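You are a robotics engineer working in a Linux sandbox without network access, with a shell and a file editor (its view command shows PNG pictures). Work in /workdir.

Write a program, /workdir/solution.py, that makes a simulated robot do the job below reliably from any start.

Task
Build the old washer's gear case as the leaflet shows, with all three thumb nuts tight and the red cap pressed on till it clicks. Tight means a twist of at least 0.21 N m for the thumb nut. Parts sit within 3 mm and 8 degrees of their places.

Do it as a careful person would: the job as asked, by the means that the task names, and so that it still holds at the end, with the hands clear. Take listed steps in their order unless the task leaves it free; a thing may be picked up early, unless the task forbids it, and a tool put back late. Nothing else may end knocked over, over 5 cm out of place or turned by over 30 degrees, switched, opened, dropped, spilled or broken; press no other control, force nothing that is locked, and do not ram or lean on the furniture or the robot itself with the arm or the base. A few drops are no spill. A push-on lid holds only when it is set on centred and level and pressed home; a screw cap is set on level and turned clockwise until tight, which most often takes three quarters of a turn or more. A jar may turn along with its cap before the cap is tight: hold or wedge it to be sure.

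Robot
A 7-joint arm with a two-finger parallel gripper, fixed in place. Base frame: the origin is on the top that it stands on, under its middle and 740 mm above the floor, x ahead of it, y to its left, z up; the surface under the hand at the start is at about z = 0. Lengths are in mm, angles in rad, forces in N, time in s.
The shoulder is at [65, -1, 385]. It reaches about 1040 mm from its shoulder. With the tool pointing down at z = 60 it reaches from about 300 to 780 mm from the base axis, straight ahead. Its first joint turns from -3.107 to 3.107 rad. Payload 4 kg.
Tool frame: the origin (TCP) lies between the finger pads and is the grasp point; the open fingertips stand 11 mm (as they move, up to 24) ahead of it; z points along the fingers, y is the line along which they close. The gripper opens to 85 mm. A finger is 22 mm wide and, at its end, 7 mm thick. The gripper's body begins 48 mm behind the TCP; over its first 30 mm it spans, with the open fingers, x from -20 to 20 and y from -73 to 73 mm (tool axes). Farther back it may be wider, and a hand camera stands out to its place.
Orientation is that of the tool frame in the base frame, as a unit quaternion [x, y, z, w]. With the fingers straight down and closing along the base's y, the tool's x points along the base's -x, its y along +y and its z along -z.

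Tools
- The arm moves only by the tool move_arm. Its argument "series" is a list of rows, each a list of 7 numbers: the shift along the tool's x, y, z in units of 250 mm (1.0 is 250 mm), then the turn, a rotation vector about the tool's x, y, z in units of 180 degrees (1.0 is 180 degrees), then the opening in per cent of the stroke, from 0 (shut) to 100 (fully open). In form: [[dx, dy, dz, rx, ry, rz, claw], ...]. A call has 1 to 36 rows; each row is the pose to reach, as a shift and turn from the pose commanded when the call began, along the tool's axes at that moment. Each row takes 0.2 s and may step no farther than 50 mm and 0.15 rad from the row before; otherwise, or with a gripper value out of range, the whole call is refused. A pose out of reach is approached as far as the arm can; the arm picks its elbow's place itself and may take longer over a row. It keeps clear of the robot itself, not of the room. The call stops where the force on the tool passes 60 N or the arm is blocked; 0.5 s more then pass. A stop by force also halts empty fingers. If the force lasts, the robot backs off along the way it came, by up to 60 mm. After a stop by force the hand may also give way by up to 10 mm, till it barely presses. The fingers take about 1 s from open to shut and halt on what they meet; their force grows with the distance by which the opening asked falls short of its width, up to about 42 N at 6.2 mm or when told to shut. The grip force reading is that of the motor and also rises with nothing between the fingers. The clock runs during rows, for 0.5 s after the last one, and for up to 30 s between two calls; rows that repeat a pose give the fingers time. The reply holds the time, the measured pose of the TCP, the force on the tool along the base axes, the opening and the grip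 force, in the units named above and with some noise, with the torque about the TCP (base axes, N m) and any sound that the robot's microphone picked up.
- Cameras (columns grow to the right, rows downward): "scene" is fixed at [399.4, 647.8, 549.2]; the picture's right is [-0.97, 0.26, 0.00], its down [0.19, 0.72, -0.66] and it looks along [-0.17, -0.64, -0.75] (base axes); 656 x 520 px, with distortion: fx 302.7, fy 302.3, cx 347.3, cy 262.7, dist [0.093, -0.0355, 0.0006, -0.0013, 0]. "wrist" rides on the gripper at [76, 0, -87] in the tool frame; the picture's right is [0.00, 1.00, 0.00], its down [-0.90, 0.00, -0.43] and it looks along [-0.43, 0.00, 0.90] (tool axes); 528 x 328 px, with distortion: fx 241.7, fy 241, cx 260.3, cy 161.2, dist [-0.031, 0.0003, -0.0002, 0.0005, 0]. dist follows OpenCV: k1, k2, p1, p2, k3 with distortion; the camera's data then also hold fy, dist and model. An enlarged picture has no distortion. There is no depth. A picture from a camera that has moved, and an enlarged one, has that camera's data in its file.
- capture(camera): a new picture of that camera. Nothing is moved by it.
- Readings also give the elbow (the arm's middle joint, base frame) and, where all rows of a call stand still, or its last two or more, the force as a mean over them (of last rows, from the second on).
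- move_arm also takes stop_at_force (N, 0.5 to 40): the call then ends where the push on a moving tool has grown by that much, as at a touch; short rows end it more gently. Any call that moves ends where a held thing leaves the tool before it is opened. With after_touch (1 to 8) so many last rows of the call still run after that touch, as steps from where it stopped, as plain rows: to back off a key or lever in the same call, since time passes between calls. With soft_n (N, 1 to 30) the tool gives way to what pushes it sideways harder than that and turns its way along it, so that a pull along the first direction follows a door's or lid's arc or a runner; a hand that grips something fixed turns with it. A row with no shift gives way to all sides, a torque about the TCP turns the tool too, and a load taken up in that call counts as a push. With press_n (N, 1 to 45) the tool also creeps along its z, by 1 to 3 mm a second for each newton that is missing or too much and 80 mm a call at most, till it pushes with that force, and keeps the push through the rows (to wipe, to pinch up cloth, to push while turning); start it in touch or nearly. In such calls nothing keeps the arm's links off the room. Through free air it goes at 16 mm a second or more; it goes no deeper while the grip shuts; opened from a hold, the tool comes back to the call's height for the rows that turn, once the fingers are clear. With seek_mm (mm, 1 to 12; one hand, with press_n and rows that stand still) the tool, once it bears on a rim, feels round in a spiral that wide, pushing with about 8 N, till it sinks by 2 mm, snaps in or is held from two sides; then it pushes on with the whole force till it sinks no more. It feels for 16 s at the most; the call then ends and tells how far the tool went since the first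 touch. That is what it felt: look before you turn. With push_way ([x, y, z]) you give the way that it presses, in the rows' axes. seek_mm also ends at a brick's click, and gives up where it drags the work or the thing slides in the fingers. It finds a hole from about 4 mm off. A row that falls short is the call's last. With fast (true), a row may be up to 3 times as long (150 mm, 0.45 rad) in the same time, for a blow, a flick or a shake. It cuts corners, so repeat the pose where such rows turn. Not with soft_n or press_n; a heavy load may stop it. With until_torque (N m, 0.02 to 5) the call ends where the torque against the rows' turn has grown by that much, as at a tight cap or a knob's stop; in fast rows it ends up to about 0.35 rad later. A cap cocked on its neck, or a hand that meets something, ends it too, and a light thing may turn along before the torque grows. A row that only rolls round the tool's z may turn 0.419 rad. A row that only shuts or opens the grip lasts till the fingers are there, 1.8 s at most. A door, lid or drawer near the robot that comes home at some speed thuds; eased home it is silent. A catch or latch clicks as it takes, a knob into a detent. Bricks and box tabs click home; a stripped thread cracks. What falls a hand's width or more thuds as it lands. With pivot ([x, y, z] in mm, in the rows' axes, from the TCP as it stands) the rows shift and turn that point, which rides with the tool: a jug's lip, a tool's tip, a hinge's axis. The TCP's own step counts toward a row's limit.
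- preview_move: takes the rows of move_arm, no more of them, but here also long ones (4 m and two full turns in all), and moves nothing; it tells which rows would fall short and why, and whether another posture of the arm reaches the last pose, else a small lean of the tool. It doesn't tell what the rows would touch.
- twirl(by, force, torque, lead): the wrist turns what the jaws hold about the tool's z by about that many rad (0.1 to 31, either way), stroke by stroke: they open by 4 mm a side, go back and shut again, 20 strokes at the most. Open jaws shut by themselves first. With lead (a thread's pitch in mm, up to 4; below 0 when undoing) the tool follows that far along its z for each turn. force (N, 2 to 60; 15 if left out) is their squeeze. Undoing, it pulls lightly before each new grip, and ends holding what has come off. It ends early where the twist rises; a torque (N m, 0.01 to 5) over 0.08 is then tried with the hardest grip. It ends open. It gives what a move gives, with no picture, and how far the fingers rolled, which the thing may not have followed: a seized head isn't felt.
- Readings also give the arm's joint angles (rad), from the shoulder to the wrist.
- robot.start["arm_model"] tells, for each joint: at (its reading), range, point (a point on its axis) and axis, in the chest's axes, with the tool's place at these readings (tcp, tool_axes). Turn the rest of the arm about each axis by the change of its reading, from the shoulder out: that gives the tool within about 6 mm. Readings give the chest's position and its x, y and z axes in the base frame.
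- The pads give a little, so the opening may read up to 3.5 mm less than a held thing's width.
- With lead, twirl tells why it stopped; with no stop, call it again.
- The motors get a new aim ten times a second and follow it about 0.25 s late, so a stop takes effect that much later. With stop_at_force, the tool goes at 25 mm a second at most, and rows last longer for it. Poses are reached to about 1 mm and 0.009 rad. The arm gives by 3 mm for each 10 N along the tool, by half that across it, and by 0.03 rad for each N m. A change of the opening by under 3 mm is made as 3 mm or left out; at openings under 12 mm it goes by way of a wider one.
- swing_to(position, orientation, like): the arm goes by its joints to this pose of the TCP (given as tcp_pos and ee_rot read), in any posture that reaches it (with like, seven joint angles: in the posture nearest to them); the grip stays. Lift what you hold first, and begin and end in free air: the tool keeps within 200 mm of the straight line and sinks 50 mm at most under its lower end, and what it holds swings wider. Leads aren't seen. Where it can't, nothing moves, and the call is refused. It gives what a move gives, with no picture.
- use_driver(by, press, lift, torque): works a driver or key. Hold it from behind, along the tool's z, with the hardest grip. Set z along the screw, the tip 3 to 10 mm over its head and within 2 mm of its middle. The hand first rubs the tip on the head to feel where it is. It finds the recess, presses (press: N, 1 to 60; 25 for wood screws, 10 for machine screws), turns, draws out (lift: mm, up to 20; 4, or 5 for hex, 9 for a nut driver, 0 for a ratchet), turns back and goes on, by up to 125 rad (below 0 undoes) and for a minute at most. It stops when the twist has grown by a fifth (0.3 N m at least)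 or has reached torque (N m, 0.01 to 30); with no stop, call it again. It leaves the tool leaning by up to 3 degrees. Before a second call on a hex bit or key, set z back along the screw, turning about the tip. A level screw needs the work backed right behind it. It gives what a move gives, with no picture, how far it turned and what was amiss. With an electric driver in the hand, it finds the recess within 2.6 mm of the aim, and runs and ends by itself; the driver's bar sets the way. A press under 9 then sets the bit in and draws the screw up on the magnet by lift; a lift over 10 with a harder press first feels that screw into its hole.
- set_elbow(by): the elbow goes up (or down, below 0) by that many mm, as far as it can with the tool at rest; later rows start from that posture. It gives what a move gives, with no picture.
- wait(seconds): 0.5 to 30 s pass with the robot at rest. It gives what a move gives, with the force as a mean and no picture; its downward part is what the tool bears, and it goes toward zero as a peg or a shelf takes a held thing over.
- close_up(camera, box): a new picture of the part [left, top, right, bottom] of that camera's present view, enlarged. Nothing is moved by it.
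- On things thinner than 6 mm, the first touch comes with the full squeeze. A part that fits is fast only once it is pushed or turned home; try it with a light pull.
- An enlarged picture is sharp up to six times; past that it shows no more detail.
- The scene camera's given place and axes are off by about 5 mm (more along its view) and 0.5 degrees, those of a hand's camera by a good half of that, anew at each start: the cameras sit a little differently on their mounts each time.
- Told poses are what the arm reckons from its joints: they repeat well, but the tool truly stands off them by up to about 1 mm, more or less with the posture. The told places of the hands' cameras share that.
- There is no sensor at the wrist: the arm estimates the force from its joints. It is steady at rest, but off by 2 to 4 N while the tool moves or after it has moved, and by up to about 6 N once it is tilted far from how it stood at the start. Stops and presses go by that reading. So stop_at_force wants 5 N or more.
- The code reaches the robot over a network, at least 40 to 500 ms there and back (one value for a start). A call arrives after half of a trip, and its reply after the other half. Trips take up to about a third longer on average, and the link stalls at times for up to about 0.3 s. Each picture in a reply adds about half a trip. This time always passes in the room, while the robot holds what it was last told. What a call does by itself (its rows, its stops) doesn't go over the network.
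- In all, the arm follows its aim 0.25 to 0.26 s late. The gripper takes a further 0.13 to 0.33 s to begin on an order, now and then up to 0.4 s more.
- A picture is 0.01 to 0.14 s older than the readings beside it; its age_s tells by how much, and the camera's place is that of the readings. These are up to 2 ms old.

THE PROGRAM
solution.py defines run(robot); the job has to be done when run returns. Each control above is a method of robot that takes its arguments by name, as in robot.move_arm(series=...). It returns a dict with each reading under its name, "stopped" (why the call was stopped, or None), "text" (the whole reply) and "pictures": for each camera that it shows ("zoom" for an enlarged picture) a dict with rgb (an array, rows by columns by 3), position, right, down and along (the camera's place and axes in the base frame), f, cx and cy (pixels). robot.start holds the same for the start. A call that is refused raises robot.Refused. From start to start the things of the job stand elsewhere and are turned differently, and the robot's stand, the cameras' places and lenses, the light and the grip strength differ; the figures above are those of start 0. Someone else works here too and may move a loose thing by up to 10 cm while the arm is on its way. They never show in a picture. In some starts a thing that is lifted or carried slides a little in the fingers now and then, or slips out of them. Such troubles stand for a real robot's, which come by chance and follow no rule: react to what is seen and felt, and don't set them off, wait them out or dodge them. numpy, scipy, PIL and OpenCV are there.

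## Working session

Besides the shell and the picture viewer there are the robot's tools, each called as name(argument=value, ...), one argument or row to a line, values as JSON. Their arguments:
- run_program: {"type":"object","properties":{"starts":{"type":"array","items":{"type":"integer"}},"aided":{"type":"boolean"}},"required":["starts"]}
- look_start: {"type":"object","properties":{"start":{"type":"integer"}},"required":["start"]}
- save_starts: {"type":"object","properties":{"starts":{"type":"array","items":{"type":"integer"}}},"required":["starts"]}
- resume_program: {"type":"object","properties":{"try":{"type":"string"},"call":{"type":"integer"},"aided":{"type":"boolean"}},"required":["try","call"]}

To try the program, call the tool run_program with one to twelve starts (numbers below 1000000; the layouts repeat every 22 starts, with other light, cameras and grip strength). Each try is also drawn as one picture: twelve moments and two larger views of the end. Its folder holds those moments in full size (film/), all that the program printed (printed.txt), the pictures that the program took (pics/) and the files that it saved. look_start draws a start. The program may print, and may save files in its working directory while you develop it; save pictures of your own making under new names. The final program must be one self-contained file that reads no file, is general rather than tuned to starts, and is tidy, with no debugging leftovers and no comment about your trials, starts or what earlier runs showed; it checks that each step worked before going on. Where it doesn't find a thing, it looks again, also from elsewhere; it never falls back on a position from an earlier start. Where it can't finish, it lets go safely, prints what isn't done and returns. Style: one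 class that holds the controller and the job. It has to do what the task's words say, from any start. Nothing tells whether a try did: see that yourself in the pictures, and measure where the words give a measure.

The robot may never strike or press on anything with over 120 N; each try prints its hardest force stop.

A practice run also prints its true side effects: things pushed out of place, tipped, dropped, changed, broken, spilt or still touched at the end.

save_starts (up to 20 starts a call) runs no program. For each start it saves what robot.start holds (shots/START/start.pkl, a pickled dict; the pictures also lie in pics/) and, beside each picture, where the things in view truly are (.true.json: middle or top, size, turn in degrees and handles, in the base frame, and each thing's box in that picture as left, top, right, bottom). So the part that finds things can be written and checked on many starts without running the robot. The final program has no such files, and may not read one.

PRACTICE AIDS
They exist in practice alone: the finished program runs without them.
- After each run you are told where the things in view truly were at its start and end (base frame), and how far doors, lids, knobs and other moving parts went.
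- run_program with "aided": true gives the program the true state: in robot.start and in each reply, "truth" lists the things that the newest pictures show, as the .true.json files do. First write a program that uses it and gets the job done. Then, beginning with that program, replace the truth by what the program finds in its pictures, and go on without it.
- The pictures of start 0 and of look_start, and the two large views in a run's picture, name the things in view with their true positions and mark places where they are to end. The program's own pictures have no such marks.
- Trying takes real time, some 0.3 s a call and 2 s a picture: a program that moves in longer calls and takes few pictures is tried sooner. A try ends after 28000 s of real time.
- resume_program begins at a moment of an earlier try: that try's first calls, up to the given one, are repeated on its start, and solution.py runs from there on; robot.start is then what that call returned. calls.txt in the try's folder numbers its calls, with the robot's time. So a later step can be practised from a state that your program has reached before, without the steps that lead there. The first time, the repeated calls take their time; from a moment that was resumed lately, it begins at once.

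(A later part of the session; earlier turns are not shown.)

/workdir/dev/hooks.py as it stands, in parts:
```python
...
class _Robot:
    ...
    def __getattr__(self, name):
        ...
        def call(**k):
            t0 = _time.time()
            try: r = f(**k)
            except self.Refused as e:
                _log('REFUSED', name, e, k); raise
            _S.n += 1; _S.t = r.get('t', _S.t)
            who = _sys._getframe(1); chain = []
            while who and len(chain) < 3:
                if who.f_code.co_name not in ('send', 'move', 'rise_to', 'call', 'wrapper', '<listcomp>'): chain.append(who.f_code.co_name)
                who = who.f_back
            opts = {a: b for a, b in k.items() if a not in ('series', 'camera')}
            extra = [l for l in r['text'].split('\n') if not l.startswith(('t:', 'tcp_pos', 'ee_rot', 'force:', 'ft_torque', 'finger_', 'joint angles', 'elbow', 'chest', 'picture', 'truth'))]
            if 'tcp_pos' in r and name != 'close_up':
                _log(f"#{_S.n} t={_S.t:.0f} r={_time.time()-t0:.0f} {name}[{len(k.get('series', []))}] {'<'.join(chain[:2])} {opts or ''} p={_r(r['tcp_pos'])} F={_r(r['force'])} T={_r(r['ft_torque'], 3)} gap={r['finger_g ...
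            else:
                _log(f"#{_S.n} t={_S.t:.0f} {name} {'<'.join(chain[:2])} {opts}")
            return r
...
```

```bash
cd /workdir; cut -c1-260 runs/011_start0/log.txt | head -90
```

```text
#1 t=4 r=6 move_arm[16] travel<overview  p=[101.1, 379.5, 284.2] F=[-1.0, -0.2, 1.0] T=[0.13, -0.27, 0.27] gap=85.1 gf=0.1 j7=0.09 joints allow a turn about the tool's z of: [0.0, -4.189]
#2 t=4 close_up look<overview {'box': [103, 0, 417, 195]}
#3 t=8 r=5 move_arm[11] travel<overview  p=[352.6, 379.9, 285.2] F=[-2.1, 1.9, 0.9] T=[-0.38, -0.59, 0.03] gap=85.1 gf=0.0 j7=0.66 joints allow a turn about the tool's z of: [4.712, -3.316]
#4 t=8 close_up look<overview {'box': [103, 0, 417, 196]}
#5 t=11 r=4 move_arm[11] travel<overview  p=[602.5, 379.8, 285.2] F=[-0.9, -0.4, 1.5] T=[0.07, -0.41, 0.27] gap=85.1 gf=0.2 j7=0.97 joints allow a turn about the tool's z of: [4.189, -2.269]
#6 t=11 close_up look<overview {'box': [103, 1, 417, 196]}
#7 t=15 r=5 move_arm[8] measure_base<survey  p=[277.3, 345.3, 200.3] F=[-0.1, 0.0, 0.5] T=[0.08, -0.07, -0.04] gap=85.1 gf=0.1 j7=0.55 joints allow a turn about the tool's z of: [4.712, -3.665]
#8 t=15 close_up look<measure_base {'box': [193, 36, 483, 216]}
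#9 t=19 r=5 move_arm[13] measure_base<survey  p=[347.8, 345.1, 143.7] F=[-0.7, 0.7, 1.8] T=[-0.17, -0.26, 0.07] gap=85.1 gf=0.0 j7=-0.50 joints allow a turn about the tool's z of: [3.142, -4.887]
#10 t=19 close_up look<measure_base {'box': [76, 33, 442, 260]}
#11 t=23 r=5 move_arm[13] measure_base<survey  p=[347.6, 346.0, 145.0] F=[-0.5, 0.8, 1.1] T=[-0.12, -0.44, -0.03] gap=85.1 gf=0.1 j7=0.66 joints allow a turn about the tool's z of: [4.712, -3.316]
#12 t=23 close_up look<measure_base {'box': [77, 34, 440, 260]}
#13 t=27 r=5 move_arm[13] measure_base<survey  p=[347.1, 345.8, 144.7] F=[-0.7, 0.0, 1.3] T=[-0.02, -0.32, 0.03] gap=85.1 gf=0.0 j7=1.83 joints allow a turn about the tool's z of: [6.283, -1.745]
#14 t=27 close_up look<measure_base {'box': [77, 33, 440, 259]}
   fit measure_base base [348.76, 345.07, 9.32] axis [0.0, 0.0] head 0.0 score 0.64 tint [1.0, 0.12] d=[1.3, -0.1, -0.1]
#15 t=30 r=4 move_arm[7] measure_base<survey  p=[350.8, 345.3, 144.8] F=[-0.1, 1.9, 0.7] T=[-0.48, -0.18, 0.08] gap=0.0 gf=30.3 j7=1.25 joints allow a turn about the tool's z of: [5.585, -2.618]
#16 t=31 r=2 move_arm[2] measure_base<survey  p=[350.6, 344.3, 84.9] F=[-0.8, 0.6, 0.3] T=[-0.2, -0.43, 0.21] gap=0.0 gf=30.6 j7=1.22 joints allow a turn about the tool's z of: [5.585, -2.618]
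#17 t=34 r=7 move_arm[11] measure_base<survey {'stop_at_force': 7} p=[349.7, 344.6, 66.8] F=[-0.5, 0.8, 0.6] T=[-0.18, -0.12, 0.02] gap=0.0 gf=30.2 j7=1.21 joints allow a turn about the tool's z of: [5.585, -2.618] | stopped in row 9: the force on the tool cha
#18 t=35 r=7 move_arm[1] measure_base<survey  p=[349.9, 344.5, 66.8] F=[-1.3, -0.4, 6.7] T=[-0.24, -0.12, -0.01] gap=0.0 gf=31.3 j7=1.21 joints allow a turn about the tool's z of: [5.585, -2.618]
#19 t=36 r=7 move_arm[2] measure_base<survey  p=[349.9, 344.0, 144.4] F=[0.2, 0.6, 0.5] T=[-0.06, -0.18, -0.02] gap=0.0 gf=30.5 j7=1.24 joints allow a turn about the tool's z of: [5.585, -2.618]
  -> measure_base base [350.2, 344.8, 7.6]; pin [381.7, 344.8, 21.6]; pin [350.3, 376.3, 21.6]; pin [318.7, 344.8, 21.6]; pin [350.2, 313.3, 21.6]; post [350.2, 344.8, 21.6]; stud [411.8, 380.2, 21.6]; stud [288.8, 380.3, 21.6]; stud [350.2, 273.8, 21.6] mount
  -> take_stock bearing [98.9, 352.0, 7.6]; cover [159.9, 315.4, 7.6]; planet [153.4, 464.7, 7.6]; planet [91.3, 464.8, 7.6]; planet [29.4, 464.6, 7.6]; planet [215.3, 464.7, 7.6]; pulley [28.2, 344.8, 7.6]; seal [23.3, 266.2, 7.6]
  -> take_stock bearing [98.9, 352.0, 7.6]; bearing [480.8, 472.0, 7.6]; bearing [531.8, 472.0, 7.6]; bush [485.2, 414.7, 7.6]; cap [490.1, 264.7, 7.6]; cover [159.9, 315.4, 7.6]; planet [153.4, 464.7, 7.6]; planet [91.3, 464.8, 7.6]; planet [29.4, 464.6, 7.6]
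  -> take_stock bearing [98.9, 352.0, 7.6]; bearing [480.8, 472.0, 7.6]; bearing [531.8, 472.0, 7.6]; bush [650.2, 414.3, 7.6]; bush [484.7, 414.4, 7.6]; bush [594.7, 414.3, 7.6]; bush [539.7, 414.3, 7.6]; cap [490.1, 264.7, 7.6]; cap [489.6, 264.4, 7.6]; cove
== install 1 bearing at call 19 t=36 real=79
#20 t=46 r=14 move_arm[16] travel<pick  p=[480.0, 472.1, 81.0] F=[0.4, 0.9, 0.7] T=[-0.27, 0.0, 0.22] gap=38.0 gf=0.0 j7=0.16 joints allow a turn about the tool's z of: [3.665, -3.491]
#21 t=47 r=2 move_arm[1] pick<install  p=[481.1, 472.0, 77.1] F=[-0.2, 0.8, 1.3] T=[-0.17, -0.3, 0.03] gap=38.0 gf=0.1 j7=0.16 joints allow a turn about the tool's z of: [3.665, -3.491]
#22 t=47 close_up look<pick {'box': [201, 132, 314, 202]}
   fit pick bearing [478.17, 471.62, 14.96] axis [0.0, 0.0] head 0.0 score 0.80 tint [0.84, 0.0] d=[-2.6, -0.4, 7.4]
#23 t=50 r=4 move_arm[8] travel<pick  p=[477.7, 471.9, 80.4] F=[-0.6, -0.2, 1.3] T=[-0.07, -0.23, 0.09] gap=38.0 gf=0.0 j7=0.71 joints allow a turn about the tool's z of: [4.363, -2.793]
#24 t=51 r=2 move_arm[1] pick<install  p=[479.0, 471.3, 54.4] F=[0.1, 0.2, 1.1] T=[-0.13, -0.23, -0.05] gap=38.0 gf=0.0 j7=0.71 joints allow a turn about the tool's z of: [4.363, -2.793]
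#25 t=52 r=2 move_arm[3] pick<install {'stop_at_force': 10} p=[477.4, 471.3, 40.9] F=[-1.2, -0.3, 1.7] T=[0.03, -0.11, 0.12] gap=38.0 gf=0.0 j7=0.71 joints allow a turn about the tool's z of: [4.363, -2.793]
#26 t=54 r=8 move_arm[1] grip<pick  p=[477.5, 471.2, 41.2] F=[-0.9, -0.3, 2.1] T=[0.04, -0.16, 0.06] gap=26.0 gf=41.7 j7=0.71 mean force: [-1.03, -0.32, 1.85] | joints allow a turn about the tool's z of: [4.363, -2.793]
  -> pick None
#27 t=57 r=9 move_arm[10] travel<sight  p=[349.5, 341.5, 119.4] F=[-0.2, -0.8, 0.6] T=[0.09, -0.13, 0.2] gap=26.0 gf=41.5 j7=0.68 joints allow a turn about the tool's z of: [4.712, -3.316]
#28 t=57 close_up look<sight {'box': [179, 139, 338, 237]}
   fit sight bearing [349.45, 342.36, 93.7] axis [-0.0, -0.001] head -0.0 score 0.78 tint [0.62, 0.21] d=[-0.0, 0.4, 0.5]
   fit sight post tip [350.09, 344.54, 36.58] axis [0.0, 0.0] head 0.0 score 0.78 tint [1.0, 1.0] d=[-0.2, -0.2, 0.0]
  -> sight [350.09, 344.54, 42.58]
#29 t=58 r=3 move_arm[1] start_on<put_on  p=[350.6, 344.3, 75.8] F=[0.4, -0.6, 0.6] T=[0.02, -0.16, 0.14] gap=26.0 gf=41.1 j7=0.67 joints allow a turn about the tool's z of: [4.712, -3.316]
#30 t=60 r=2 move_arm[1] start_on<put_on  p=[349.7, 343.4, 70.1] F=[0.7, 0.2, 1.0] T=[-0.08, -0.13, 0.26] gap=26.0 gf=41.7 j7=0.67 joints allow a turn about the tool's z of: [4.712, -3.316]
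#31 t=61 r=6 move_arm[3] start_on<put_on  p=[350.2, 344.3, 66.2] F=[-0.9, -0.6, 6.8] T=[0.09, -0.25, 0.2] gap=26.0 gf=41.5 j7=0.67 joints allow a turn about the tool's z of: [4.712, -3.316]
  -> start_on True
#32 t=62 r=8 move_arm[3] put_on<install  p=[350.5, 344.8, 62.7] F=[-1.0, -2.2, 11.4] T=[-0.11, -0.2, 0.24] gap=26.0 gf=41.8 j7=0.67 joints allow a turn about the tool's z of: [4.712, -3.316]
#33 t=63 r=6 move_arm[1] let_go<put_on  p=[350.5, 344.9, 62.8] F=[-0.6, -0.3, 3.7] T=[-0.04, -0.22, 0.23] gap=26.0 gf=42.6 j7=0.67 joints allow a turn about the tool's z of: [4.712, -3.316]
#34 t=65 r=10 move_arm[1] grip<let_go  p=[350.5, 344.8, 62.3] F=[-0.5, 0.4, 2.5] T=[-0.09, -0.2, 0.32] gap=30.0 gf=0.1 j7=0.67 mean force: [-0.51, 0.04, 2.95] | joints allow a turn about the tool's z of: [4.712, -3.316]
  -> put_on None
#35 t=66 r=5 move_arm[2] withdraw<install  p=[350.0, 344.5, 117.5] F=[0.2, 0.1, 0.7] T=[0.04, -0.25, -0.07] gap=30.8 gf=0.0 j7=0.66 joints allow a turn about the tool's z of: [4.712, -3.316]
#36 t=66 close_up look<height_on {'box': [211, 130, 306, 189]}
   fit height_on bearing [350.35, 345.6, 36.89] axis [-0.012, -0.012] head -0.0 score 0.81 tint [0.75, 0.0] d=[0.1, 0.8, 15.3]
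  -> height_on 13.619463502478482
#37 t=68 r=2 move_arm[1] press<install  p=[350.2, 344.7, 117.1] F=[0.2, 0.4, 0.1] T=[-0.03, -0.23, -0.05] gap=30.8 gf=0.0 j7=0.67 joints allow a turn about the tool's z of: [4.712, -3.316]
#38 t=69 r=2 move_arm[1] grip<press  p=[350.2, 344.7, 117.2] F=[0.1, 0.3, 0.2] T=[0.02, -0.27, -0.06] gap=14.8 gf=0.2 j7=0.67 mean force: [0.15, 0.34, 0.17] | joints allow a turn about the tool's z of: [4.712, -3.316]
#39 t=70 r=2 move_arm[1] press<install  p=[349.9, 345.5, 73.0] F=[-0.1, -0.1, 1.1] T=[-0.03, -0.36, 0.12] gap=14.8 gf=0.0 j7=0.65 joints allow a turn about the tool's z of: [4.712, -3.316]
#40 t=72 r=9 move_arm[7] press<install  p=[350.2, 344.7, 55.8] F=[-3.1, -3.7, 18.2] T=[-0.1, -0.12, 0.31] gap=15.2 gf=1.0 j7=0.65 joints allow a turn about the tool's z of: [4.712, -3.316]
#41 t=73 r=5 move_arm[1] press<install  p=[350.2, 345.0, 59.1] F=[-1.1, -1.0, 2.2] T=[0.12, -0.46, 0.17] gap=14.8 gf=0.0 j7=0.65 joints allow a turn about the tool's z of: [4.712, -3.316]
  -> press True
#42 t=74 r=2 move_arm[1] withdraw<install  p=[349.9, 344.4, 94.0] F=[-0.4, -0.3, 0.2] T=[-0.05, -0.33, -0.02] gap=14.8 gf=0.0 j7=0.65 joints allow a turn about the tool's z of: [4.712, -3.316]
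#43 t=74 close_up look<height_on {'box': [204, 141, 313, 209]}
   fit height_on bearing [350.43, 345.27, 22.15] axis [-0.002, -0.005] head -0.0 score 0.69 tint [0.73, 0.04] d=[0.2, 0.5, 0.6]
  -> height_on -0.38155443206661843
== install 2 bush at call 43 t=74 real=187
#44 t=77 r=4 move_arm[8] travel<pick  p=[485.3, 413.8, 128.7] F=[-1.7, -1.2, 1.2] T=[-0.08, -0.54, 0.05] gap=25.6 gf=0.0 j7=0.78 joints allow a turn about the tool's z of: [4.538, -2.793]
#45 t=78 r=2 move_arm[1] pick<install  p=[484.6, 414.6, 83.3] F=[0.3, -1.5, 1.0] T=[0.17, -0.14, 0.13] gap=25.6 gf=0.0 j7=0.77 joints allow a turn about the tool's z of: [4.538, -2.793]
#46 t=78 close_up look<pick {'box': [194, 133, 322, 212]}
   fit pick bush [485.42, 414.33, 7.13] axis [0.0, 0.0] head 0.0 score 0.79 tint [0.75, 0.0] d=[0.7, -0.1, -0.4]
#47 t=80 r=2 move_arm[1] pick<install  p=[485.2, 414.4, 73.7] F=[-0.2, 0.2, 0.7] T=[-0.17, -0.32, 0.12] gap=25.6 gf=0.0 j7=0.77 joints allow a turn about the tool's z of: [4.538, -2.793]
#48 t=82 r=3 move_arm[5] pick<install {'stop_at_force': 10} p=[485.3, 414.5, 49.8] F=[1.1, -0.2, 0.9] T=[-0.08, -0.15, 0.24] gap=25.6 gf=0.0 j7=0.77 joints allow a turn about the tool's z of: [4.538, -2.793]
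#49 t=83 r=7 move_arm[1] grip<pick  p=[485.4, 414.5, 50.2] F=[1.2, -0.2, 1.4] T=[-0.09, -0.14, 0.27] gap=14.1 gf=41.8 j7=0.77 mean force: [1.15, -0.16, 1.19] | joints allow a turn about the tool's z of: [4.538, -2.793]
  -> pick None
#50 t=86 r=10 move_arm[9] travel<sight  p=[381.7, 339.1, 136.0] F=[-0.4, 1.6, 0.6] T=[-0.27, -0.27, 0.15] gap=14.1 gf=41.8 j7=0.72 joints allow a turn about the tool's z of: [4.712, -3.316]
#51 t=86 close_up look<sight {'box': [171, 134, 345, 242]}
   fit sight bush [381.69, 339.52, 93.98] axis [0.0, 0.008] head -0.0 score 0.72 tint [0.7, 0.0] d=[-0.0, 0.3, 0.6]
   fit sight pin tip [381.72, 344.8, 50.58] axis [0.0, 0.0] head 0.0 score 0.78 tint [1.0, 1.0] d=[-0.0, 0.0, 0.0]
  -> sight [381.72, 344.8, 56.58]
#52 t=88 r=3 move_arm[1] start_on<put_on  p=[382.3, 344.6, 106.2] F=[-0.6, 0.9, 1.0] T=[-0.21, -0.42, 0.18] gap=14.1 gf=42.1 j7=0.72 joints allow a turn about the tool's z of: [4.712, -3.316]
#53 t=89 r=2 move_arm[1] start_on<put_on  p=[382.0, 343.7, 100.6] F=[-1.3, 0.5, 0.6] T=[-0.14, -0.32, 0.18] gap=14.1 gf=41.3 j7=0.72 joints allow a turn about the tool's z of: [4.712, -3.316]
#54 t=90 r=6 move_arm[3] start_on<put_on  p=[381.4, 344.0, 93.6] F=[-0.1, 0.3, -0.7] T=[-0.17, -0.35, 0.33] gap=14.1 gf=41.3 j7=0.71 joints allow a turn about the tool's z of: [4.712, -3.316]
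  -> start_on True
#55 t=93 r=16 move_arm[9] slide_down<put_on {'stop_at_force': 9} p=[381.8, 344.6, 64.1] F=[-0.6, -0.4, 6.9] T=[-0.17, -0.21, 0.19] gap=14.1 gf=41.5 j7=0.71 joints allow a turn about the tool's z of: [4.712, -3.316]
  -> slide_down True
#56 t=94 r=8 move_arm[1] let_go<put_on  p=[381.7, 344.5, 64.2] F=[-0.6, 1.6, 4.7] T=[-0.22, -0.28, 0.19] gap=14.1 gf=42.3 j7=0.71 joints allow a turn about the tool's z of: [4.712, -3.316]
#57 t=95 r=9 move_arm[1] grip<let_go  p=[381.3, 343.9, 63.3] F=[-0.1, 0.0, 2.3] T=[-0.07, -0.34, 0.24] gap=18.8 gf=0.1 j7=0.71 mean force: [-0.44, 0.47, 3.15] | joints allow a turn about the tool's z of: [4.712, -3.316]
  -> put_on None
#58 t=96 r=2 move_arm[2] withdraw<install  p=[381.8, 344.2, 118.3] F=[-0.4, 0.1, 1.5] T=[-0.11, -0.44, -0.02] gap=18.8 gf=0.1 j7=0.71 joints allow a turn about the tool's z of: [4.712, -3.316]
#59 t=96 close_up look<height_on {'box': [187, 134, 329, 222]}
   fit height_on bush [381.87, 344.83, 21.29] axis [-0.0, 0.003] head 0.0 score 0.81 tint [0.72, 0.0] d=[0.1, 0.1, -0.3]
  -> height_on -0.43562775169854007
== install 3 bush at call 59 t=96 real=265
#60 t=100 r=4 move_arm[9] travel<pick  p=[540.3, 414.1, 81.9] F=[-0.6, 0.4, 0.2] T=[0.04, -0.31, 0.15] gap=26.0 gf=0.1 j7=0.83 joints allow a turn about the tool's z of: [4.363, -2.618]
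```

View /workdir/runs/011_start2/film.png

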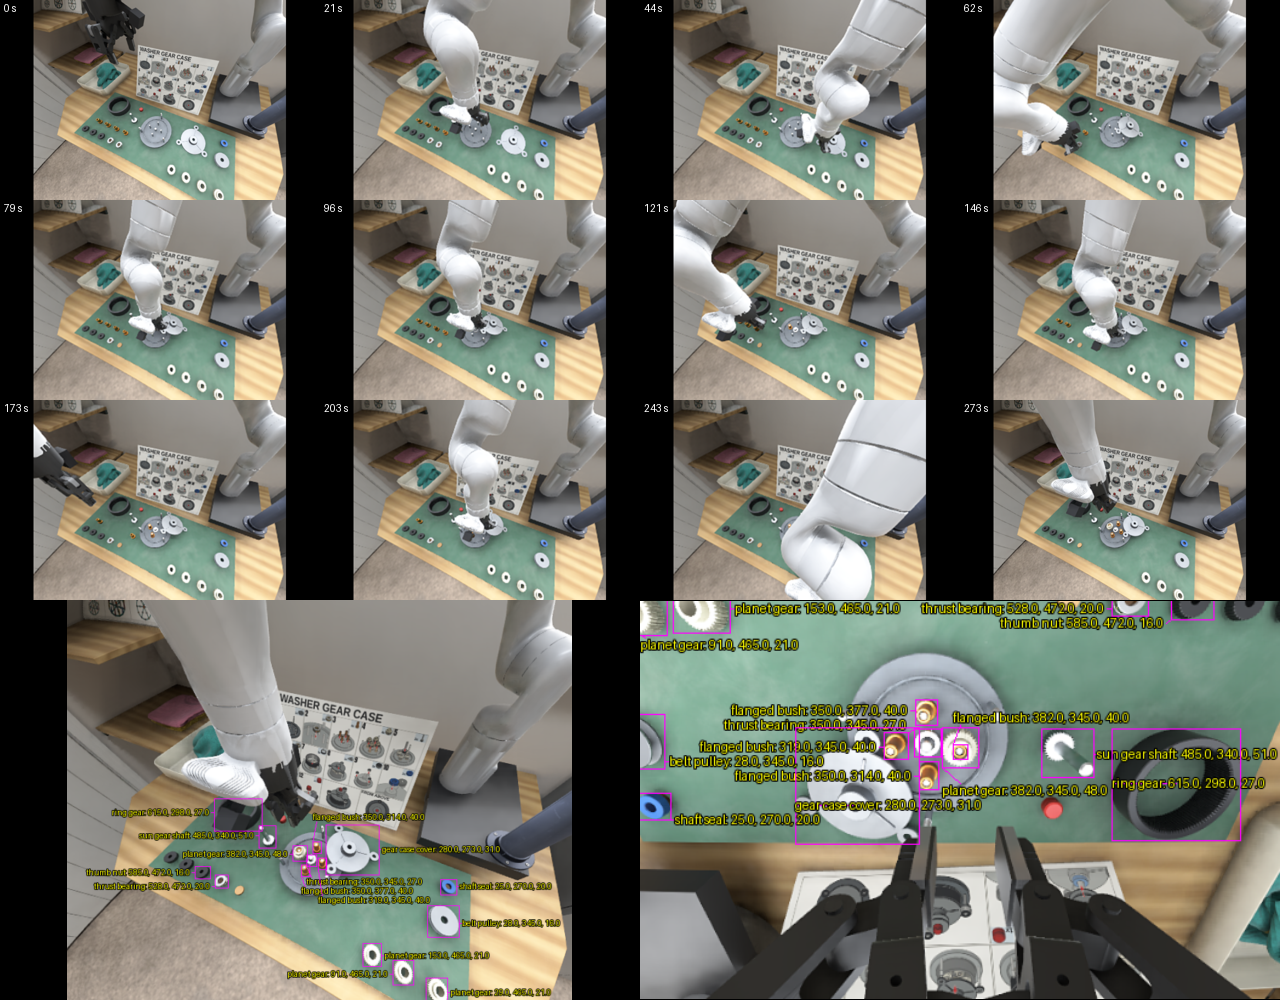

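```bash
cd /workdir && sed -i "s/'picture', 'truth'))/'picture', 'truth', 'joints allow', 'mean force'))/" dev/hooks.py && cat > dev/lg.sh <<'EOF'
#!/bin/bash
# usage: lg.sh run from to [width]
sed -E 's/ ?\|? ?joints allow a turn[^]]*\]//; s/mean force: \[[^]]*\]//; s/ T=\[[^]]*\]//; s/move_arm//; s/; the commanded pose.*//; s/the force on the tool changed by as much as was asked/GUARD/' /workdir/runs/$1/log.txt | awk -v a=$2 -v b=$3 '/^#/{n=substr($1,2)+0} n>=a && n<=b' | grep -v close_up | cut -c1-${4:-200}
EOF
chmod +x dev/lg.sh; dev/lg.sh 011_start2 18 34 900; echo; grep -E "^==|!!|take_stock" runs/011_start2/log.txt | cut -c1-150
```

```text
#18 t=35 r=6 [1] measure_base<survey  p=[350.4, 345.4, 67.2] F=[-1.9, -1.1, 7.6] gap=0.0 gf=20.8 j7=0.04
#19 t=36 r=6 [2] measure_base<survey  p=[350.5, 345.5, 141.6] F=[-1.2, -0.3, 0.2] gap=0.0 gf=23.8 j7=0.01
  -> measure_base base [350.3, 345.0, 8.0]; pin [381.8, 345.1, 22.0]; pin [350.3, 376.5, 22.0]; pin [318.8, 345.0, 22.0]; pin [350.4, 313.5, 22.0]; post [350.3, 345.0, 22.0]; stud [411.7, 380.6, 22.0]; stud [288.8, 380.4, 22.0]; stud [350.4, 274.0, 22.0] mount [-5.31, 0.42, -1.03] [-0.001, 0.0037, -0.0043]
  -> take_stock bearing [475.8, 470.8, 8.0]; bearing [526.8, 471.0, 8.0]; bush [650.7, 413.9, 8.0]; bush [485.4, 413.6, 8.0]; bush [540.4, 413.7, 8.0]; cap [490.5, 263.7, 8.0]; nut [585.5, 470.8, 8.0]; nut [635.5, 471.0, 8.0]; nut [685.6, 471.9, 8.0]; ring [616.0, 297.2, 8.0]; sun [485.9, 338.9, 8.0]
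  -> take_stock bearing [475.8, 470.8, 8.0]; bearing [526.8, 471.0, 8.0]; bearing [223.8, 351.6, 8.0]; bush [650.7, 413.9, 8.0]; bush [485.4, 413.6, 8.0]; bush [540.4, 413.7, 8.0]; bush [485.2, 414.9, 8.0]; cap [490.5, 263.7, 8.0]; cap [490.5, 265.0, 8.0]; nut [585.5, 470.8, 8.0]; nut [635.5, 471.0, 8.0]; nut [685.6, 471.9, 8.0]; planet [215.1, 464.2, 8.0]; ring [616.0, 297.2, 8.0]; sun [485.9, 338.9, 8.0]; sun [485.0, 340.1, 8.0]
  -> take_stock bearing [475.8, 470.8, 8.0]; bearing [526.8, 471.0, 8.0]; bearing [219.6, 352.1, 8.0]; bush [650.7, 413.9, 8.0]; bush [485.4, 413.6, 8.0]; bush [540.4, 413.7, 8.0]; bush [485.2, 414.9, 8.0]; cap [490.5, 263.7, 8.0]; cap [490.5, 265.0, 8.0]; cover [159.9, 315.4, 8.0]; nut [585.5, 470.8, 8.0]; nut [635.5, 471.0, 8.0]; nut [685.6, 471.9, 8.0]; planet [215.1, 464.2, 8.0]; planet [29.0, 464.5, 8.0]; planet [153.1, 464.7, 8.0]; planet [214.9, 464.8, 8.0]; planet [90.9, 464.4, 8.0]; pulley [28.2, 344.5, 8.0]; ring [616.0, 297.2, 8.0]; seal [23.8, 265.9, 8.0]; sun [485.9, 338.9, 8.0]; sun [485.0, 340.1, 8.0]
== install 1 bearing at call 19 t=36 real=78
#20 t=44 r=12 [7] travel<pick  p=[218.8, 351.3, 82.4] F=[-0.2, 0.8, 2.8] gap=38.0 gf=0.2 j7=-0.37
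#21 t=45 r=2 [1] pick<install  p=[219.4, 352.0, 77.0] F=[-0.8, 1.5, 0.8] gap=38.0 gf=0.0 j7=-0.37
   fit pick bearing [221.81, 350.4, 3.13] axis [0.0, 0.0] head 0.0 score 0.48 tint [0.72, 0.19] d=[2.2, -1.7, -4.9]
#23 t=47 r=2 [1] pick<install  p=[221.7, 350.3, 42.4] F=[0.5, 1.1, 1.1] gap=38.0 gf=0.1 j7=-0.35
#24 t=48 r=6 [3] pick<install {'stop_at_force': 10} p=[221.8, 350.9, 31.1] F=[-1.5, 0.1, 5.5] gap=38.0 gf=0.0 j7=-0.35
#25 t=50 r=18 [1] grip<pick  p=[222.2, 350.9, 32.2] F=[-2.0, -1.1, 9.0] gap=25.1 gf=30.5 j7=-0.34 
  -> pick None
#26 t=53 r=19 [14] travel<sight  p=[344.0, 343.3, 123.4] F=[-0.6, 0.5, 2.1] gap=0.0 gf=23.9 j7=0.53 | stopped in row 13: the held thing left the tool
  !! sight: Setback stopped in row 13: the held thing left the tool
  !! put_on: Setback stopped in row 13: the held thing left the tool
#27 t=54 r=1 [1] withdraw<recover  p=[343.8, 343.1, 123.3] F=[-0.4, 0.3, 2.1] gap=0.0 gf=23.9 j7=0.52 
#28 t=56 r=2 [6] travel<overview  p=[344.0, 363.1, 293.4] F=[-1.1, -0.4, 0.8] gap=85.1 gf=0.1 j7=0.58
  -> take_stock bearing [475.8, 470.8, 8.0]; bearing [526.8, 471.0, 8.0]; bush [650.7, 413.9, 8.0]; bush [485.4, 413.6, 8.0]; bush [540.4, 413.7, 8.0]; bush [485.2, 414.9, 8.0]; bush [485.2, 414.6, 8.0]; cap [490.5, 263.7, 8.0]; cap [490.5, 265.0, 8.0]; cap [490.5, 264.8, 8.0]; cover [159.9, 315.4, 8.0]; nut [585.5, 470.8, 8.0]; nut [635.5, 471.0, 8.0]; nut [685.6, 471.9, 8.0]; planet [215.1, 464.2, 8.0]; planet [29.0, 464.5, 8.0]; planet [153.1, 464.7, 8.0]; planet [214.9, 464.8, 8.0]; planet [90.9, 464.4, 8.0]; planet [215.2, 464.0, 8.0]; pulley [28.2, 344.5, 8.0]; ring [616.0, 297.2, 8.0]; seal [23.8, 265.9, 8.0]; sun [485.9, 338.9, 8.0]; sun [485.0, 340.1, 8.0]; sun [485.0, 339.9, 8.0]
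#30 t=59 r=3 [1] withdraw<recover  p=[344.3, 363.1, 293.4] F=[-1.0, -0.4, 0.8] gap=85.1 gf=0.1 j7=0.58
  -> recover None
#31 t=62 r=4 [9] travel<pick  p=[475.9, 471.0, 80.1] F=[-0.8, 0.3, 1.9] gap=38.3 gf=0.1 j7=0.09
#32 t=63 r=2 [1] pick<install  p=[475.7, 471.3, 77.5] F=[0.4, 0.1, 1.7] gap=38.3 gf=0.1 j7=0.09
   fit pick bearing [478.61, 471.56, 15.2] axis [0.0, 0.0] head 0.0 score 0.81 tint [0.78, 0.0] d=[2.8, 0.7, 7.2]
#34 t=66 r=4 [8] travel<pick  p=[478.4, 471.5, 80.7] F=[-0.6, -0.5, 0.7] gap=38.3 gf=0.0 j7=0.64

  -> take_stock bearing [475.8, 470.8, 8.0]; bearing [526.8, 471.0, 8.0]; bush [650.7, 413.9, 8.0]; bush [485.4, 413.6, 8.0]; bush [540.4, 413.7, 8.0]
  -> take_stock bearing [475.8, 470.8, 8.0]; bearing [526.8, 471.0, 8.0]; bearing [223.8, 351.6, 8.0]; bush [650.7, 413.9, 8.0]; bush [485.4, 413.6, 8
  -> take_stock bearing [475.8, 470.8, 8.0]; bearing [526.8, 471.0, 8.0]; bearing [219.6, 352.1, 8.0]; bush [650.7, 413.9, 8.0]; bush [485.4, 413.6, 8
== install 1 bearing at call 19 t=36 real=78
  !! sight: Setback stopped in row 13: the held thing left the tool; the commanded pose is now the measured one
  !! put_on: Setback stopped in row 13: the held thing left the tool; the commanded pose is now the measured one
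  -> take_stock bearing [475.8, 470.8, 8.0]; bearing [526.8, 471.0, 8.0]; bush [650.7, 413.9, 8.0]; bush [485.4, 413.6, 8.0]; bush [540.4, 413.7, 8.0]
== install 2 bush at call 59 t=96 real=260
== install 3 bush at call 75 t=118 real=329
  -> take_stock bearing [529.3, 470.9, 8.0]; bush [650.7, 413.9, 8.0]; bush [650.8, 414.9, 8.0]; bush [540.6, 414.5, 8.0]; bush [595.7, 414.7, 8.0]; c
  !! pick: Setback the bush is not where it was
== install 4 bush at call 97 t=150 real=416
  !! sight: Setback stopped in row 6: the held thing left the tool; the commanded pose is now the measured one
  !! put_on: Setback stopped in row 6: the held thing left the tool; the commanded pose is now the measured one
  -> take_stock bearing [529.2, 471.2, 8.0]; bush [650.7, 413.9, 8.0]; bush [650.8, 414.9, 8.0]; bush [650.7, 414.6, 8.0]; bush [538.6, 398.5, 8.0]; c
  -> take_stock bearing [528.5, 470.7, 8.0]; bush [650.8, 414.4, 8.0]; bush [442.3, 414.1, 8.0]; cap [490.5, 264.3, 8.0]; cap [490.8, 264.3, 8.0]; cov
  !! pick: Setback the bush is not where it was
  !! sight: Setback stopped in row 4: the held thing left the tool; the commanded pose is now the measured one
  !! put_on: Setback stopped in row 4: the held thing left the tool; the commanded pose is now the measured one
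  -> take_stock bearing [528.5, 470.7, 8.0]; bearing [530.9, 471.4, 8.0]; bush [650.8, 414.4, 8.0]; bush [434.7, 412.7, 8.0]; cap [490.5, 264.3, 8.0];
== install 5 bush at call 146 t=216 real=616
== install 6 planet at call 162 t=239 real=696
== end at call 189 t=273 real=817
```

```bash
cd /workdir && dev/lg.sh 011_start2 97 180 210
```

```text
   fit height_on bush [350.5, 376.04, 21.71] axis [0.0, 0.007] head -0.0 score 0.81 tint [0.5, 0.0] d=[0.2, -0.5, -0.3]
  -> height_on 0.7209893746460097
== install 4 bush at call 97 t=150 real=416
#98 t=154 r=5 [11] travel<pick  p=[595.5, 414.4, 82.8] F=[-0.7, 2.1, 1.3] gap=26.1 gf=0.0 j7=0.84
#99 t=154 r=1 [1] pick<install  p=[596.5, 414.8, 85.0] F=[-0.2, 1.0, -0.1] gap=26.1 gf=0.1 j7=0.83
   fit pick bush [595.72, 414.39, 7.52] axis [0.0, 0.0] head 0.0 score 0.80 tint [0.8, 0.0] d=[0.0, -0.3, -0.5]
#101 t=156 r=1 [1] pick<install  p=[595.5, 414.3, 74.4] F=[0.2, 1.3, 1.3] gap=26.1 gf=0.1 j7=0.83
#102 t=158 r=2 [5] pick<install {'stop_at_force': 10} p=[595.2, 414.2, 49.6] F=[1.6, 1.7, 1.1] gap=26.1 gf=0.0 j7=0.83
#103 t=159 r=4 [1] grip<pick  p=[595.7, 414.9, 50.3] F=[0.3, 0.8, 1.4] gap=13.9 gf=30.9 j7=0.83 
  -> pick None
#104 t=161 r=4 [13] travel<sight  p=[487.3, 385.4, 146.3] F=[0.0, 1.1, 1.1] gap=0.0 gf=24.7 j7=0.73 | stopped in row 6: the held thing left the tool
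  !! sight: Setback stopped in row 6: the held thing left the tool
  !! put_on: Setback stopped in row 6: the held thing left the tool
#105 t=162 r=1 [1] withdraw<recover  p=[487.2, 385.3, 146.5] F=[-0.7, 0.9, 1.6] gap=0.0 gf=24.2 j7=0.73
#106 t=164 r=3 [6] travel<overview  p=[487.1, 405.4, 293.3] F=[0.5, 0.9, 1.0] gap=84.8 gf=0.0 j7=0.73
  -> take_stock bearing [529.2, 471.2, 8.0]; bush [650.7, 413.9, 8.0]; bush [650.8, 414.9, 8.0]; bush [650.7, 414.6, 8.0]; bush [538.6, 398.5, 8.0]; cap [490.5, 264.3, 8.0]; cover [159.9, 315.4, 8.0]; nut [635.
#108 t=167 r=4 [1] withdraw<recover  p=[487.2, 405.3, 292.8] F=[0.5, 1.0, 1.0] gap=84.8 gf=0.0 j7=0.73
  -> recover None
#109 t=169 r=3 [7] travel<pick  p=[539.5, 398.2, 129.0] F=[0.5, 0.6, 1.3] gap=26.4 gf=0.1 j7=0.78
#110 t=170 r=4 [1] pick<install  p=[537.6, 398.5, 84.7] F=[0.2, 0.5, -0.8] gap=26.4 gf=0.1 j7=0.77
   fit pick bush [552.33, 383.14, -9.04] axis [0.0, 0.0] head 0.0 score 0.04 tint [0.0, 0.0] d=[13.7, -15.4, -17.0]
#112 t=173 r=6 [7] travel<overview  p=[538.9, 418.4, 292.7] F=[-1.1, 0.2, -0.1] gap=85.1 gf=0.1 j7=0.77
  -> take_stock bearing [528.5, 470.7, 8.0]; bush [650.8, 414.4, 8.0]; bush [442.3, 414.1, 8.0]; cap [490.5, 264.3, 8.0]; cap [490.8, 264.3, 8.0]; cover [159.9, 315.4, 8.0]; nut [685.6, 471.9, 8.0]; nut [585.5,
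  !! pick: Setback the bush is not where it was
#114 t=176 r=3 [1] withdraw<recover  p=[538.9, 418.2, 292.4] F=[-1.0, -0.5, -0.1] gap=85.1 gf=0.2 j7=0.78
  -> recover None
#115 t=178 r=3 [7] travel<pick  p=[441.8, 414.5, 129.2] F=[-0.4, -1.3, 0.9] gap=26.4 gf=0.0 j7=0.63
#116 t=179 r=2 [1] pick<install  p=[442.0, 413.6, 84.5] F=[-1.2, 0.8, 0.4] gap=26.4 gf=0.0 j7=0.62
   fit pick bush [442.42, 414.58, 7.59] axis [0.0, 0.0] head 0.0 score 0.81 tint [0.71, 0.0] d=[0.2, 0.5, -0.4]
#118 t=180 r=2 [1] pick<install  p=[442.6, 415.3, 74.4] F=[-1.0, 0.9, 1.6] gap=26.4 gf=0.1 j7=0.62
#119 t=182 r=3 [5] pick<install {'stop_at_force': 10} p=[442.5, 414.7, 50.4] F=[-0.2, 0.4, 0.4] gap=26.4 gf=0.0 j7=0.61
#120 t=184 r=8 [1] grip<pick  p=[442.4, 414.6, 50.5] F=[-0.1, -0.1, 0.0] gap=13.9 gf=30.9 j7=0.61 
  -> pick None
#121 t=185 r=8 [8] travel<sight  p=[395.7, 386.4, 136.4] F=[1.6, 2.5, -0.9] gap=0.0 gf=22.9 j7=0.57 | stopped in row 4: the held thing left the tool
  !! sight: Setback stopped in row 4: the held thing left the tool
  !! put_on: Setback stopped in row 4: the held thing left the tool
#122 t=186 r=1 [1] withdraw<recover  p=[395.8, 386.6, 136.5] F=[-1.0, 0.6, 0.7] gap=0.0 gf=22.8 j7=0.57
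#123 t=188 r=3 [6] travel<overview  p=[395.3, 406.3, 293.8] F=[0.0, 1.3, 0.6] gap=85.1 gf=0.1 j7=0.59
  -> take_stock bearing [528.5, 470.7, 8.0]; bearing [530.9, 471.4, 8.0]; bush [650.8, 414.4, 8.0]; bush [434.7, 412.7, 8.0]; cap [490.5, 264.3, 8.0]; cap [490.8, 264.3, 8.0]; cap [490.8, 264.6, 8.0]; cover [15
#125 t=191 r=3 [1] withdraw<recover  p=[395.4, 406.2, 293.1] F=[-0.1, 1.2, 0.6] gap=85.1 gf=0.0 j7=0.59
  -> recover None
#126 t=193 r=3 [7] travel<pick  p=[435.2, 413.0, 128.7] F=[-0.3, 2.0, 1.1] gap=26.1 gf=0.1 j7=0.59
#127 t=194 r=2 [1] pick<install  p=[434.3, 412.7, 83.7] F=[-0.3, 2.8, 0.8] gap=26.1 gf=0.0 j7=0.58
   fit pick bush [434.92, 412.62, 7.67] axis [0.0, 0.0] head 0.0 score 0.83 tint [0.66, 0.0] d=[0.2, -0.1, -0.3]
#129 t=196 r=2 [1] pick<install  p=[434.8, 413.2, 74.5] F=[-0.1, 1.1, 1.9] gap=26.1 gf=0.0 j7=0.58
#130 t=197 r=3 [5] pick<install {'stop_at_force': 10} p=[434.8, 412.6, 49.7] F=[0.2, -0.2, 1.1] gap=26.1 gf=0.1 j7=0.58
#131 t=199 r=5 [1] grip<pick  p=[434.6, 412.9, 49.9] F=[0.1, 0.7, 0.7] gap=13.5 gf=30.6 j7=0.58 
  -> pick None
#132 t=201 r=9 [8] travel<sight  p=[318.7, 339.0, 135.6] F=[-0.6, 0.6, 0.1] gap=13.5 gf=30.9 j7=0.48
   fit sight bush [319.02, 339.37, 93.88] axis [-0.0, 0.009] head 0.0 score 0.77 tint [0.64, 0.0] d=[0.3, 0.5, 0.2]
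   fit sight pin tip [319.07, 344.78, 50.98] axis [0.0, 0.0] head 0.0 score 0.41 tint [1.0, 1.0] d=[0.3, -0.2, 0.0]
  -> sight [319.07, 344.78, 56.98]
#134 t=202 r=4 [1] start_on<put_on  p=[319.0, 344.0, 106.9] F=[-0.4, -1.0, 4.8] gap=13.5 gf=30.8 j7=0.47
#135 t=203 r=5 [1] start_on<put_on  p=[318.9, 345.4, 104.4] F=[-0.5, 0.4, 8.4] gap=13.5 gf=31.3 j7=0.47
#136 t=205 r=7 [3] start_on<put_on  p=[319.3, 345.7, 101.6] F=[-2.0, 0.0, 21.3] gap=13.5 gf=31.0 j7=0.46
  -> start_on False
#137 t=206 r=10 [3] travel<sight  p=[318.2, 337.8, 133.4] F=[-0.7, 1.2, 0.1] gap=13.5 gf=30.5 j7=0.47
   fit sight bush [318.21, 338.5, 93.88] axis [-0.001, -0.021] head -0.3 score 0.74 tint [0.77, 0.0] d=[-0.4, 0.0, 2.2]
   fit sight pin tip [319.01, 344.71, 50.98] axis [0.0, 0.0] head 0.0 score 0.83 tint [1.0, 1.0] d=[0.2, -0.3, 0.0]
  -> sight [319.01, 344.71, 56.98]
#139 t=207 r=3 [1] start_on<put_on  p=[319.5, 344.3, 101.9] F=[0.4, 0.9, 0.1] gap=13.5 gf=30.8 j7=0.45
#140 t=208 r=3 [1] start_on<put_on  p=[318.5, 344.8, 97.7] F=[1.1, 0.9, 0.7] gap=13.5 gf=30.5 j7=0.44
#141 t=210 r=5 [3] start_on<put_on  p=[319.0, 344.5, 91.9] F=[1.1, 1.2, 0.2] gap=13.5 gf=30.8 j7=0.44
  -> start_on True
#142 t=212 r=15 [9] slide_down<put_on {'stop_at_force': 9} p=[319.2, 345.1, 61.4] F=[-0.8, 2.1, 4.2] gap=13.5 gf=30.6 j7=0.43
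  -> slide_down True
#143 t=213 r=8 [1] let_go<put_on  p=[319.4, 345.0, 61.4] F=[-0.9, 2.4, 2.8] gap=13.5 gf=30.6 j7=0.43
#144 t=215 r=15 [1] grip<let_go  p=[319.4, 345.1, 60.9] F=[0.8, 1.3, 2.0] gap=18.8 gf=0.1 j7=0.43 
  -> put_on None
#145 t=216 r=7 [2] withdraw<install  p=[319.1, 344.6, 118.6] F=[-0.3, -0.6, 0.1] gap=18.8 gf=0.1 j7=0.45
   fit height_on bush [319.03, 344.58, 21.67] axis [0.0, 0.006] head -0.0 score 0.77 tint [0.63, 0.0] d=[0.2, -0.4, -0.3]
  -> height_on 0.4831979700582636
== install 5 bush at call 146 t=216 real=616
#147 t=220 r=6 [14] travel<pick  p=[650.3, 413.4, 83.6] F=[-0.6, 0.0, -0.5] gap=26.1 gf=0.1 j7=0.69
#148 t=221 r=1 [1] pick<install  p=[650.5, 413.7, 85.5] F=[-0.2, -0.7, -0.8] gap=26.1 gf=0.1 j7=0.68
   fit pick bush [650.64, 414.06, 7.55] axis [0.0, 0.0] head 0.0 score 0.84 tint [0.82, 0.0] d=[-0.2, -0.4, -0.4]
#150 t=223 r=2 [2] pick<install  p=[650.3, 413.4, 74.5] F=[0.4, 1.2, 0.3] gap=26.1 gf=0.1 j7=0.81
#151 t=224 r=3 [5] pick<install {'stop_at_force': 10} p=[650.9, 413.3, 50.9] F=[-0.2, 1.6, 1.0] gap=25.7 gf=0.0 j7=0.81
#152 t=226 r=8 [1] grip<pick  p=[650.9, 413.4, 51.2] F=[0.1, 2.2, 0.1] gap=13.9 gf=31.3 j7=0.82 
  -> pick None
#153 t=230 r=13 [14] travel<sight  p=[350.5, 305.4, 136.6] F=[0.1, 1.1, -1.1] gap=13.9 gf=31.3 j7=0.62
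   fit sight bush [350.91, 306.16, 93.04] axis [-0.004, 0.0] head 7.0 score 0.79 tint [0.51, 0.0] d=[0.2, -0.1, -0.3]
   fit sight pin tip [350.49, 313.24, 50.98] axis [0.0, 0.0] head 0.0 score 0.78 tint [1.0, 1.0] d=[0.1, -0.3, 0.0]
  -> sight [350.49, 313.24, 56.98]
#155 t=231 r=3 [1] start_on<put_on  p=[350.4, 312.5, 107.3] F=[-1.3, 0.2, 1.3] gap=13.9 gf=30.7 j7=0.61
#156 t=232 r=2 [1] start_on<put_on  p=[350.7, 312.4, 101.7] F=[0.7, 1.8, 0.8] gap=13.9 gf=30.9 j7=0.61
#157 t=233 r=4 [3] start_on<put_on  p=[350.2, 312.4, 95.9] F=[1.2, 0.4, 1.9] gap=13.9 gf=31.1 j7=0.60
  -> start_on True
#158 t=236 r=15 [9] slide_down<put_on {'stop_at_force': 9} p=[350.5, 312.5, 64.7] F=[-0.6, -0.7, 3.9] gap=13.9 gf=31.1 j7=0.59
  -> slide_down True
#159 t=237 r=8 [1] let_go<put_on  p=[350.5, 312.5, 64.7] F=[-0.6, -0.6, 3.7] gap=13.9 gf=30.6 j7=0.59
#160 t=238 r=8 [1] grip<let_go  p=[350.6, 312.6, 64.1] F=[-0.4, -0.3, 1.2] gap=18.8 gf=0.1 j7=0.58 
  -> put_on None
#161 t=239 r=2 [2] withdraw<install  p=[349.7, 312.5, 119.4] F=[-0.9, 0.4, -1.2] gap=18.8 gf=0.0 j7=0.64
   fit height_on bush [350.51, 312.98, 21.71] axis [0.0, 0.007] head -0.0 score 0.82 tint [0.5, 0.0] d=[0.1, -0.6, -0.3]
  -> height_on 0.9901766830534946
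== install 6 planet at call 162 t=239 real=696
#163 t=243 r=4 [9] travel<pick  p=[214.8, 463.4, 81.9] F=[0.4, 1.9, 1.5] gap=34.0 gf=0.1 j7=0.23
#164 t=244 r=2 [1] pick<install  p=[215.3, 463.7, 77.1] F=[-0.4, 1.8, 1.2] gap=34.0 gf=0.2 j7=0.23
   fit pick planet [215.98, 465.78, 8.54] axis [0.0, 0.0] head 0.0 score 0.54 tint [0.7, 0.0] d=[0.8, 1.8, 0.6]
#166 t=246 r=3 [8] travel<pick  p=[215.8, 465.4, 81.6] F=[-0.3, -0.2, 0.1] gap=34.0 gf=0.2 j7=-0.23
#167 t=247 r=1 [1] pick<install  p=[216.0, 465.3, 63.9] F=[0.4, 1.0, 0.5] gap=34.0 gf=0.0 j7=-0.23
#168 t=249 r=2 [3] pick<install {'stop_at_force': 10} p=[216.1, 465.7, 49.4] F=[-0.2, 0.4, 1.6] gap=34.0 gf=0.1 j7=-0.23
#169 t=250 r=7 [1] grip<pick  p=[216.0, 465.3, 50.3] F=[-1.7, 0.5, 1.3] gap=21.4 gf=30.9 j7=-0.23 
  -> pick None
#170 t=253 r=9 [11] travel<sight  p=[381.5, 333.2, 137.0] F=[-0.4, 0.9, -0.1] gap=21.4 gf=30.9 j7=0.64
   fit sight planet [381.55, 332.39, 94.77] axis [-0.005, 0.01] head 37.4 score 0.66 tint [0.48, 0.27] d=[-0.2, -0.8, 0.1]
   fit sight bush tip [381.78, 344.73, 51.98] axis [0.0, 0.0] head 0.0 score 0.67 tint [0.01, 0.69] d=[-0.0, -0.4, 0.0]
  -> sight [381.78, 344.73, 57.98]
#172 t=255 r=3 [1] start_on<put_on  p=[381.8, 345.1, 107.7] F=[-0.9, 1.8, 0.5] gap=21.4 gf=31.2 j7=0.63
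#173 t=256 r=2 [1] start_on<put_on  p=[382.1, 345.2, 102.3] F=[-0.3, 1.3, 1.2] gap=21.4 gf=31.0 j7=0.63
#174 t=257 r=6 [3] start_on<put_on  p=[382.0, 345.1, 95.6] F=[0.4, 2.3, 0.2] gap=21.4 gf=31.1 j7=0.63
  -> start_on True
#175 t=259 r=15 [6] slide_down<put_on {'stop_at_force': 9} p=[382.5, 345.2, 81.2] F=[-0.9, 0.4, 1.9] gap=21.4 gf=30.7 j7=0.63 | stopped in row 6: GUARD
#176 t=260 r=12 [3] slide_down<put_on {'stop_at_force': 9} p=[382.6, 345.6, 81.1] F=[-0.6, 0.6, 1.2] gap=21.4 gf=30.5 j7=0.63 | stopped in row 3: GUARD
  -> slide_down False
#177 t=261 r=8 [1] let_go<put_on  p=[382.0, 345.2, 81.2] F=[0.4, 0.7, 0.5] gap=21.4 gf=30.7 j7=0.62 
#178 t=262 r=11 [1] grip<let_go  p=[382.0, 345.1, 81.1] F=[-0.5, 1.6, 0.6] gap=26.7 gf=0.0 j7=0.62 
  -> put_on None
#179 t=263 r=8 [1] withdraw<install  p=[381.8, 345.4, 118.8] F=[0.2, 1.4, 0.8] gap=26.7 gf=0.2 j7=0.62
   fit height_on planet [382.44, 343.61, 35.16] axis [0.007, 0.014] head -0.0 score 0.51 tint [0.72, 0.32] d=[0.6, -1.5, 3.2]
  -> height_on 6.042526487238099
```

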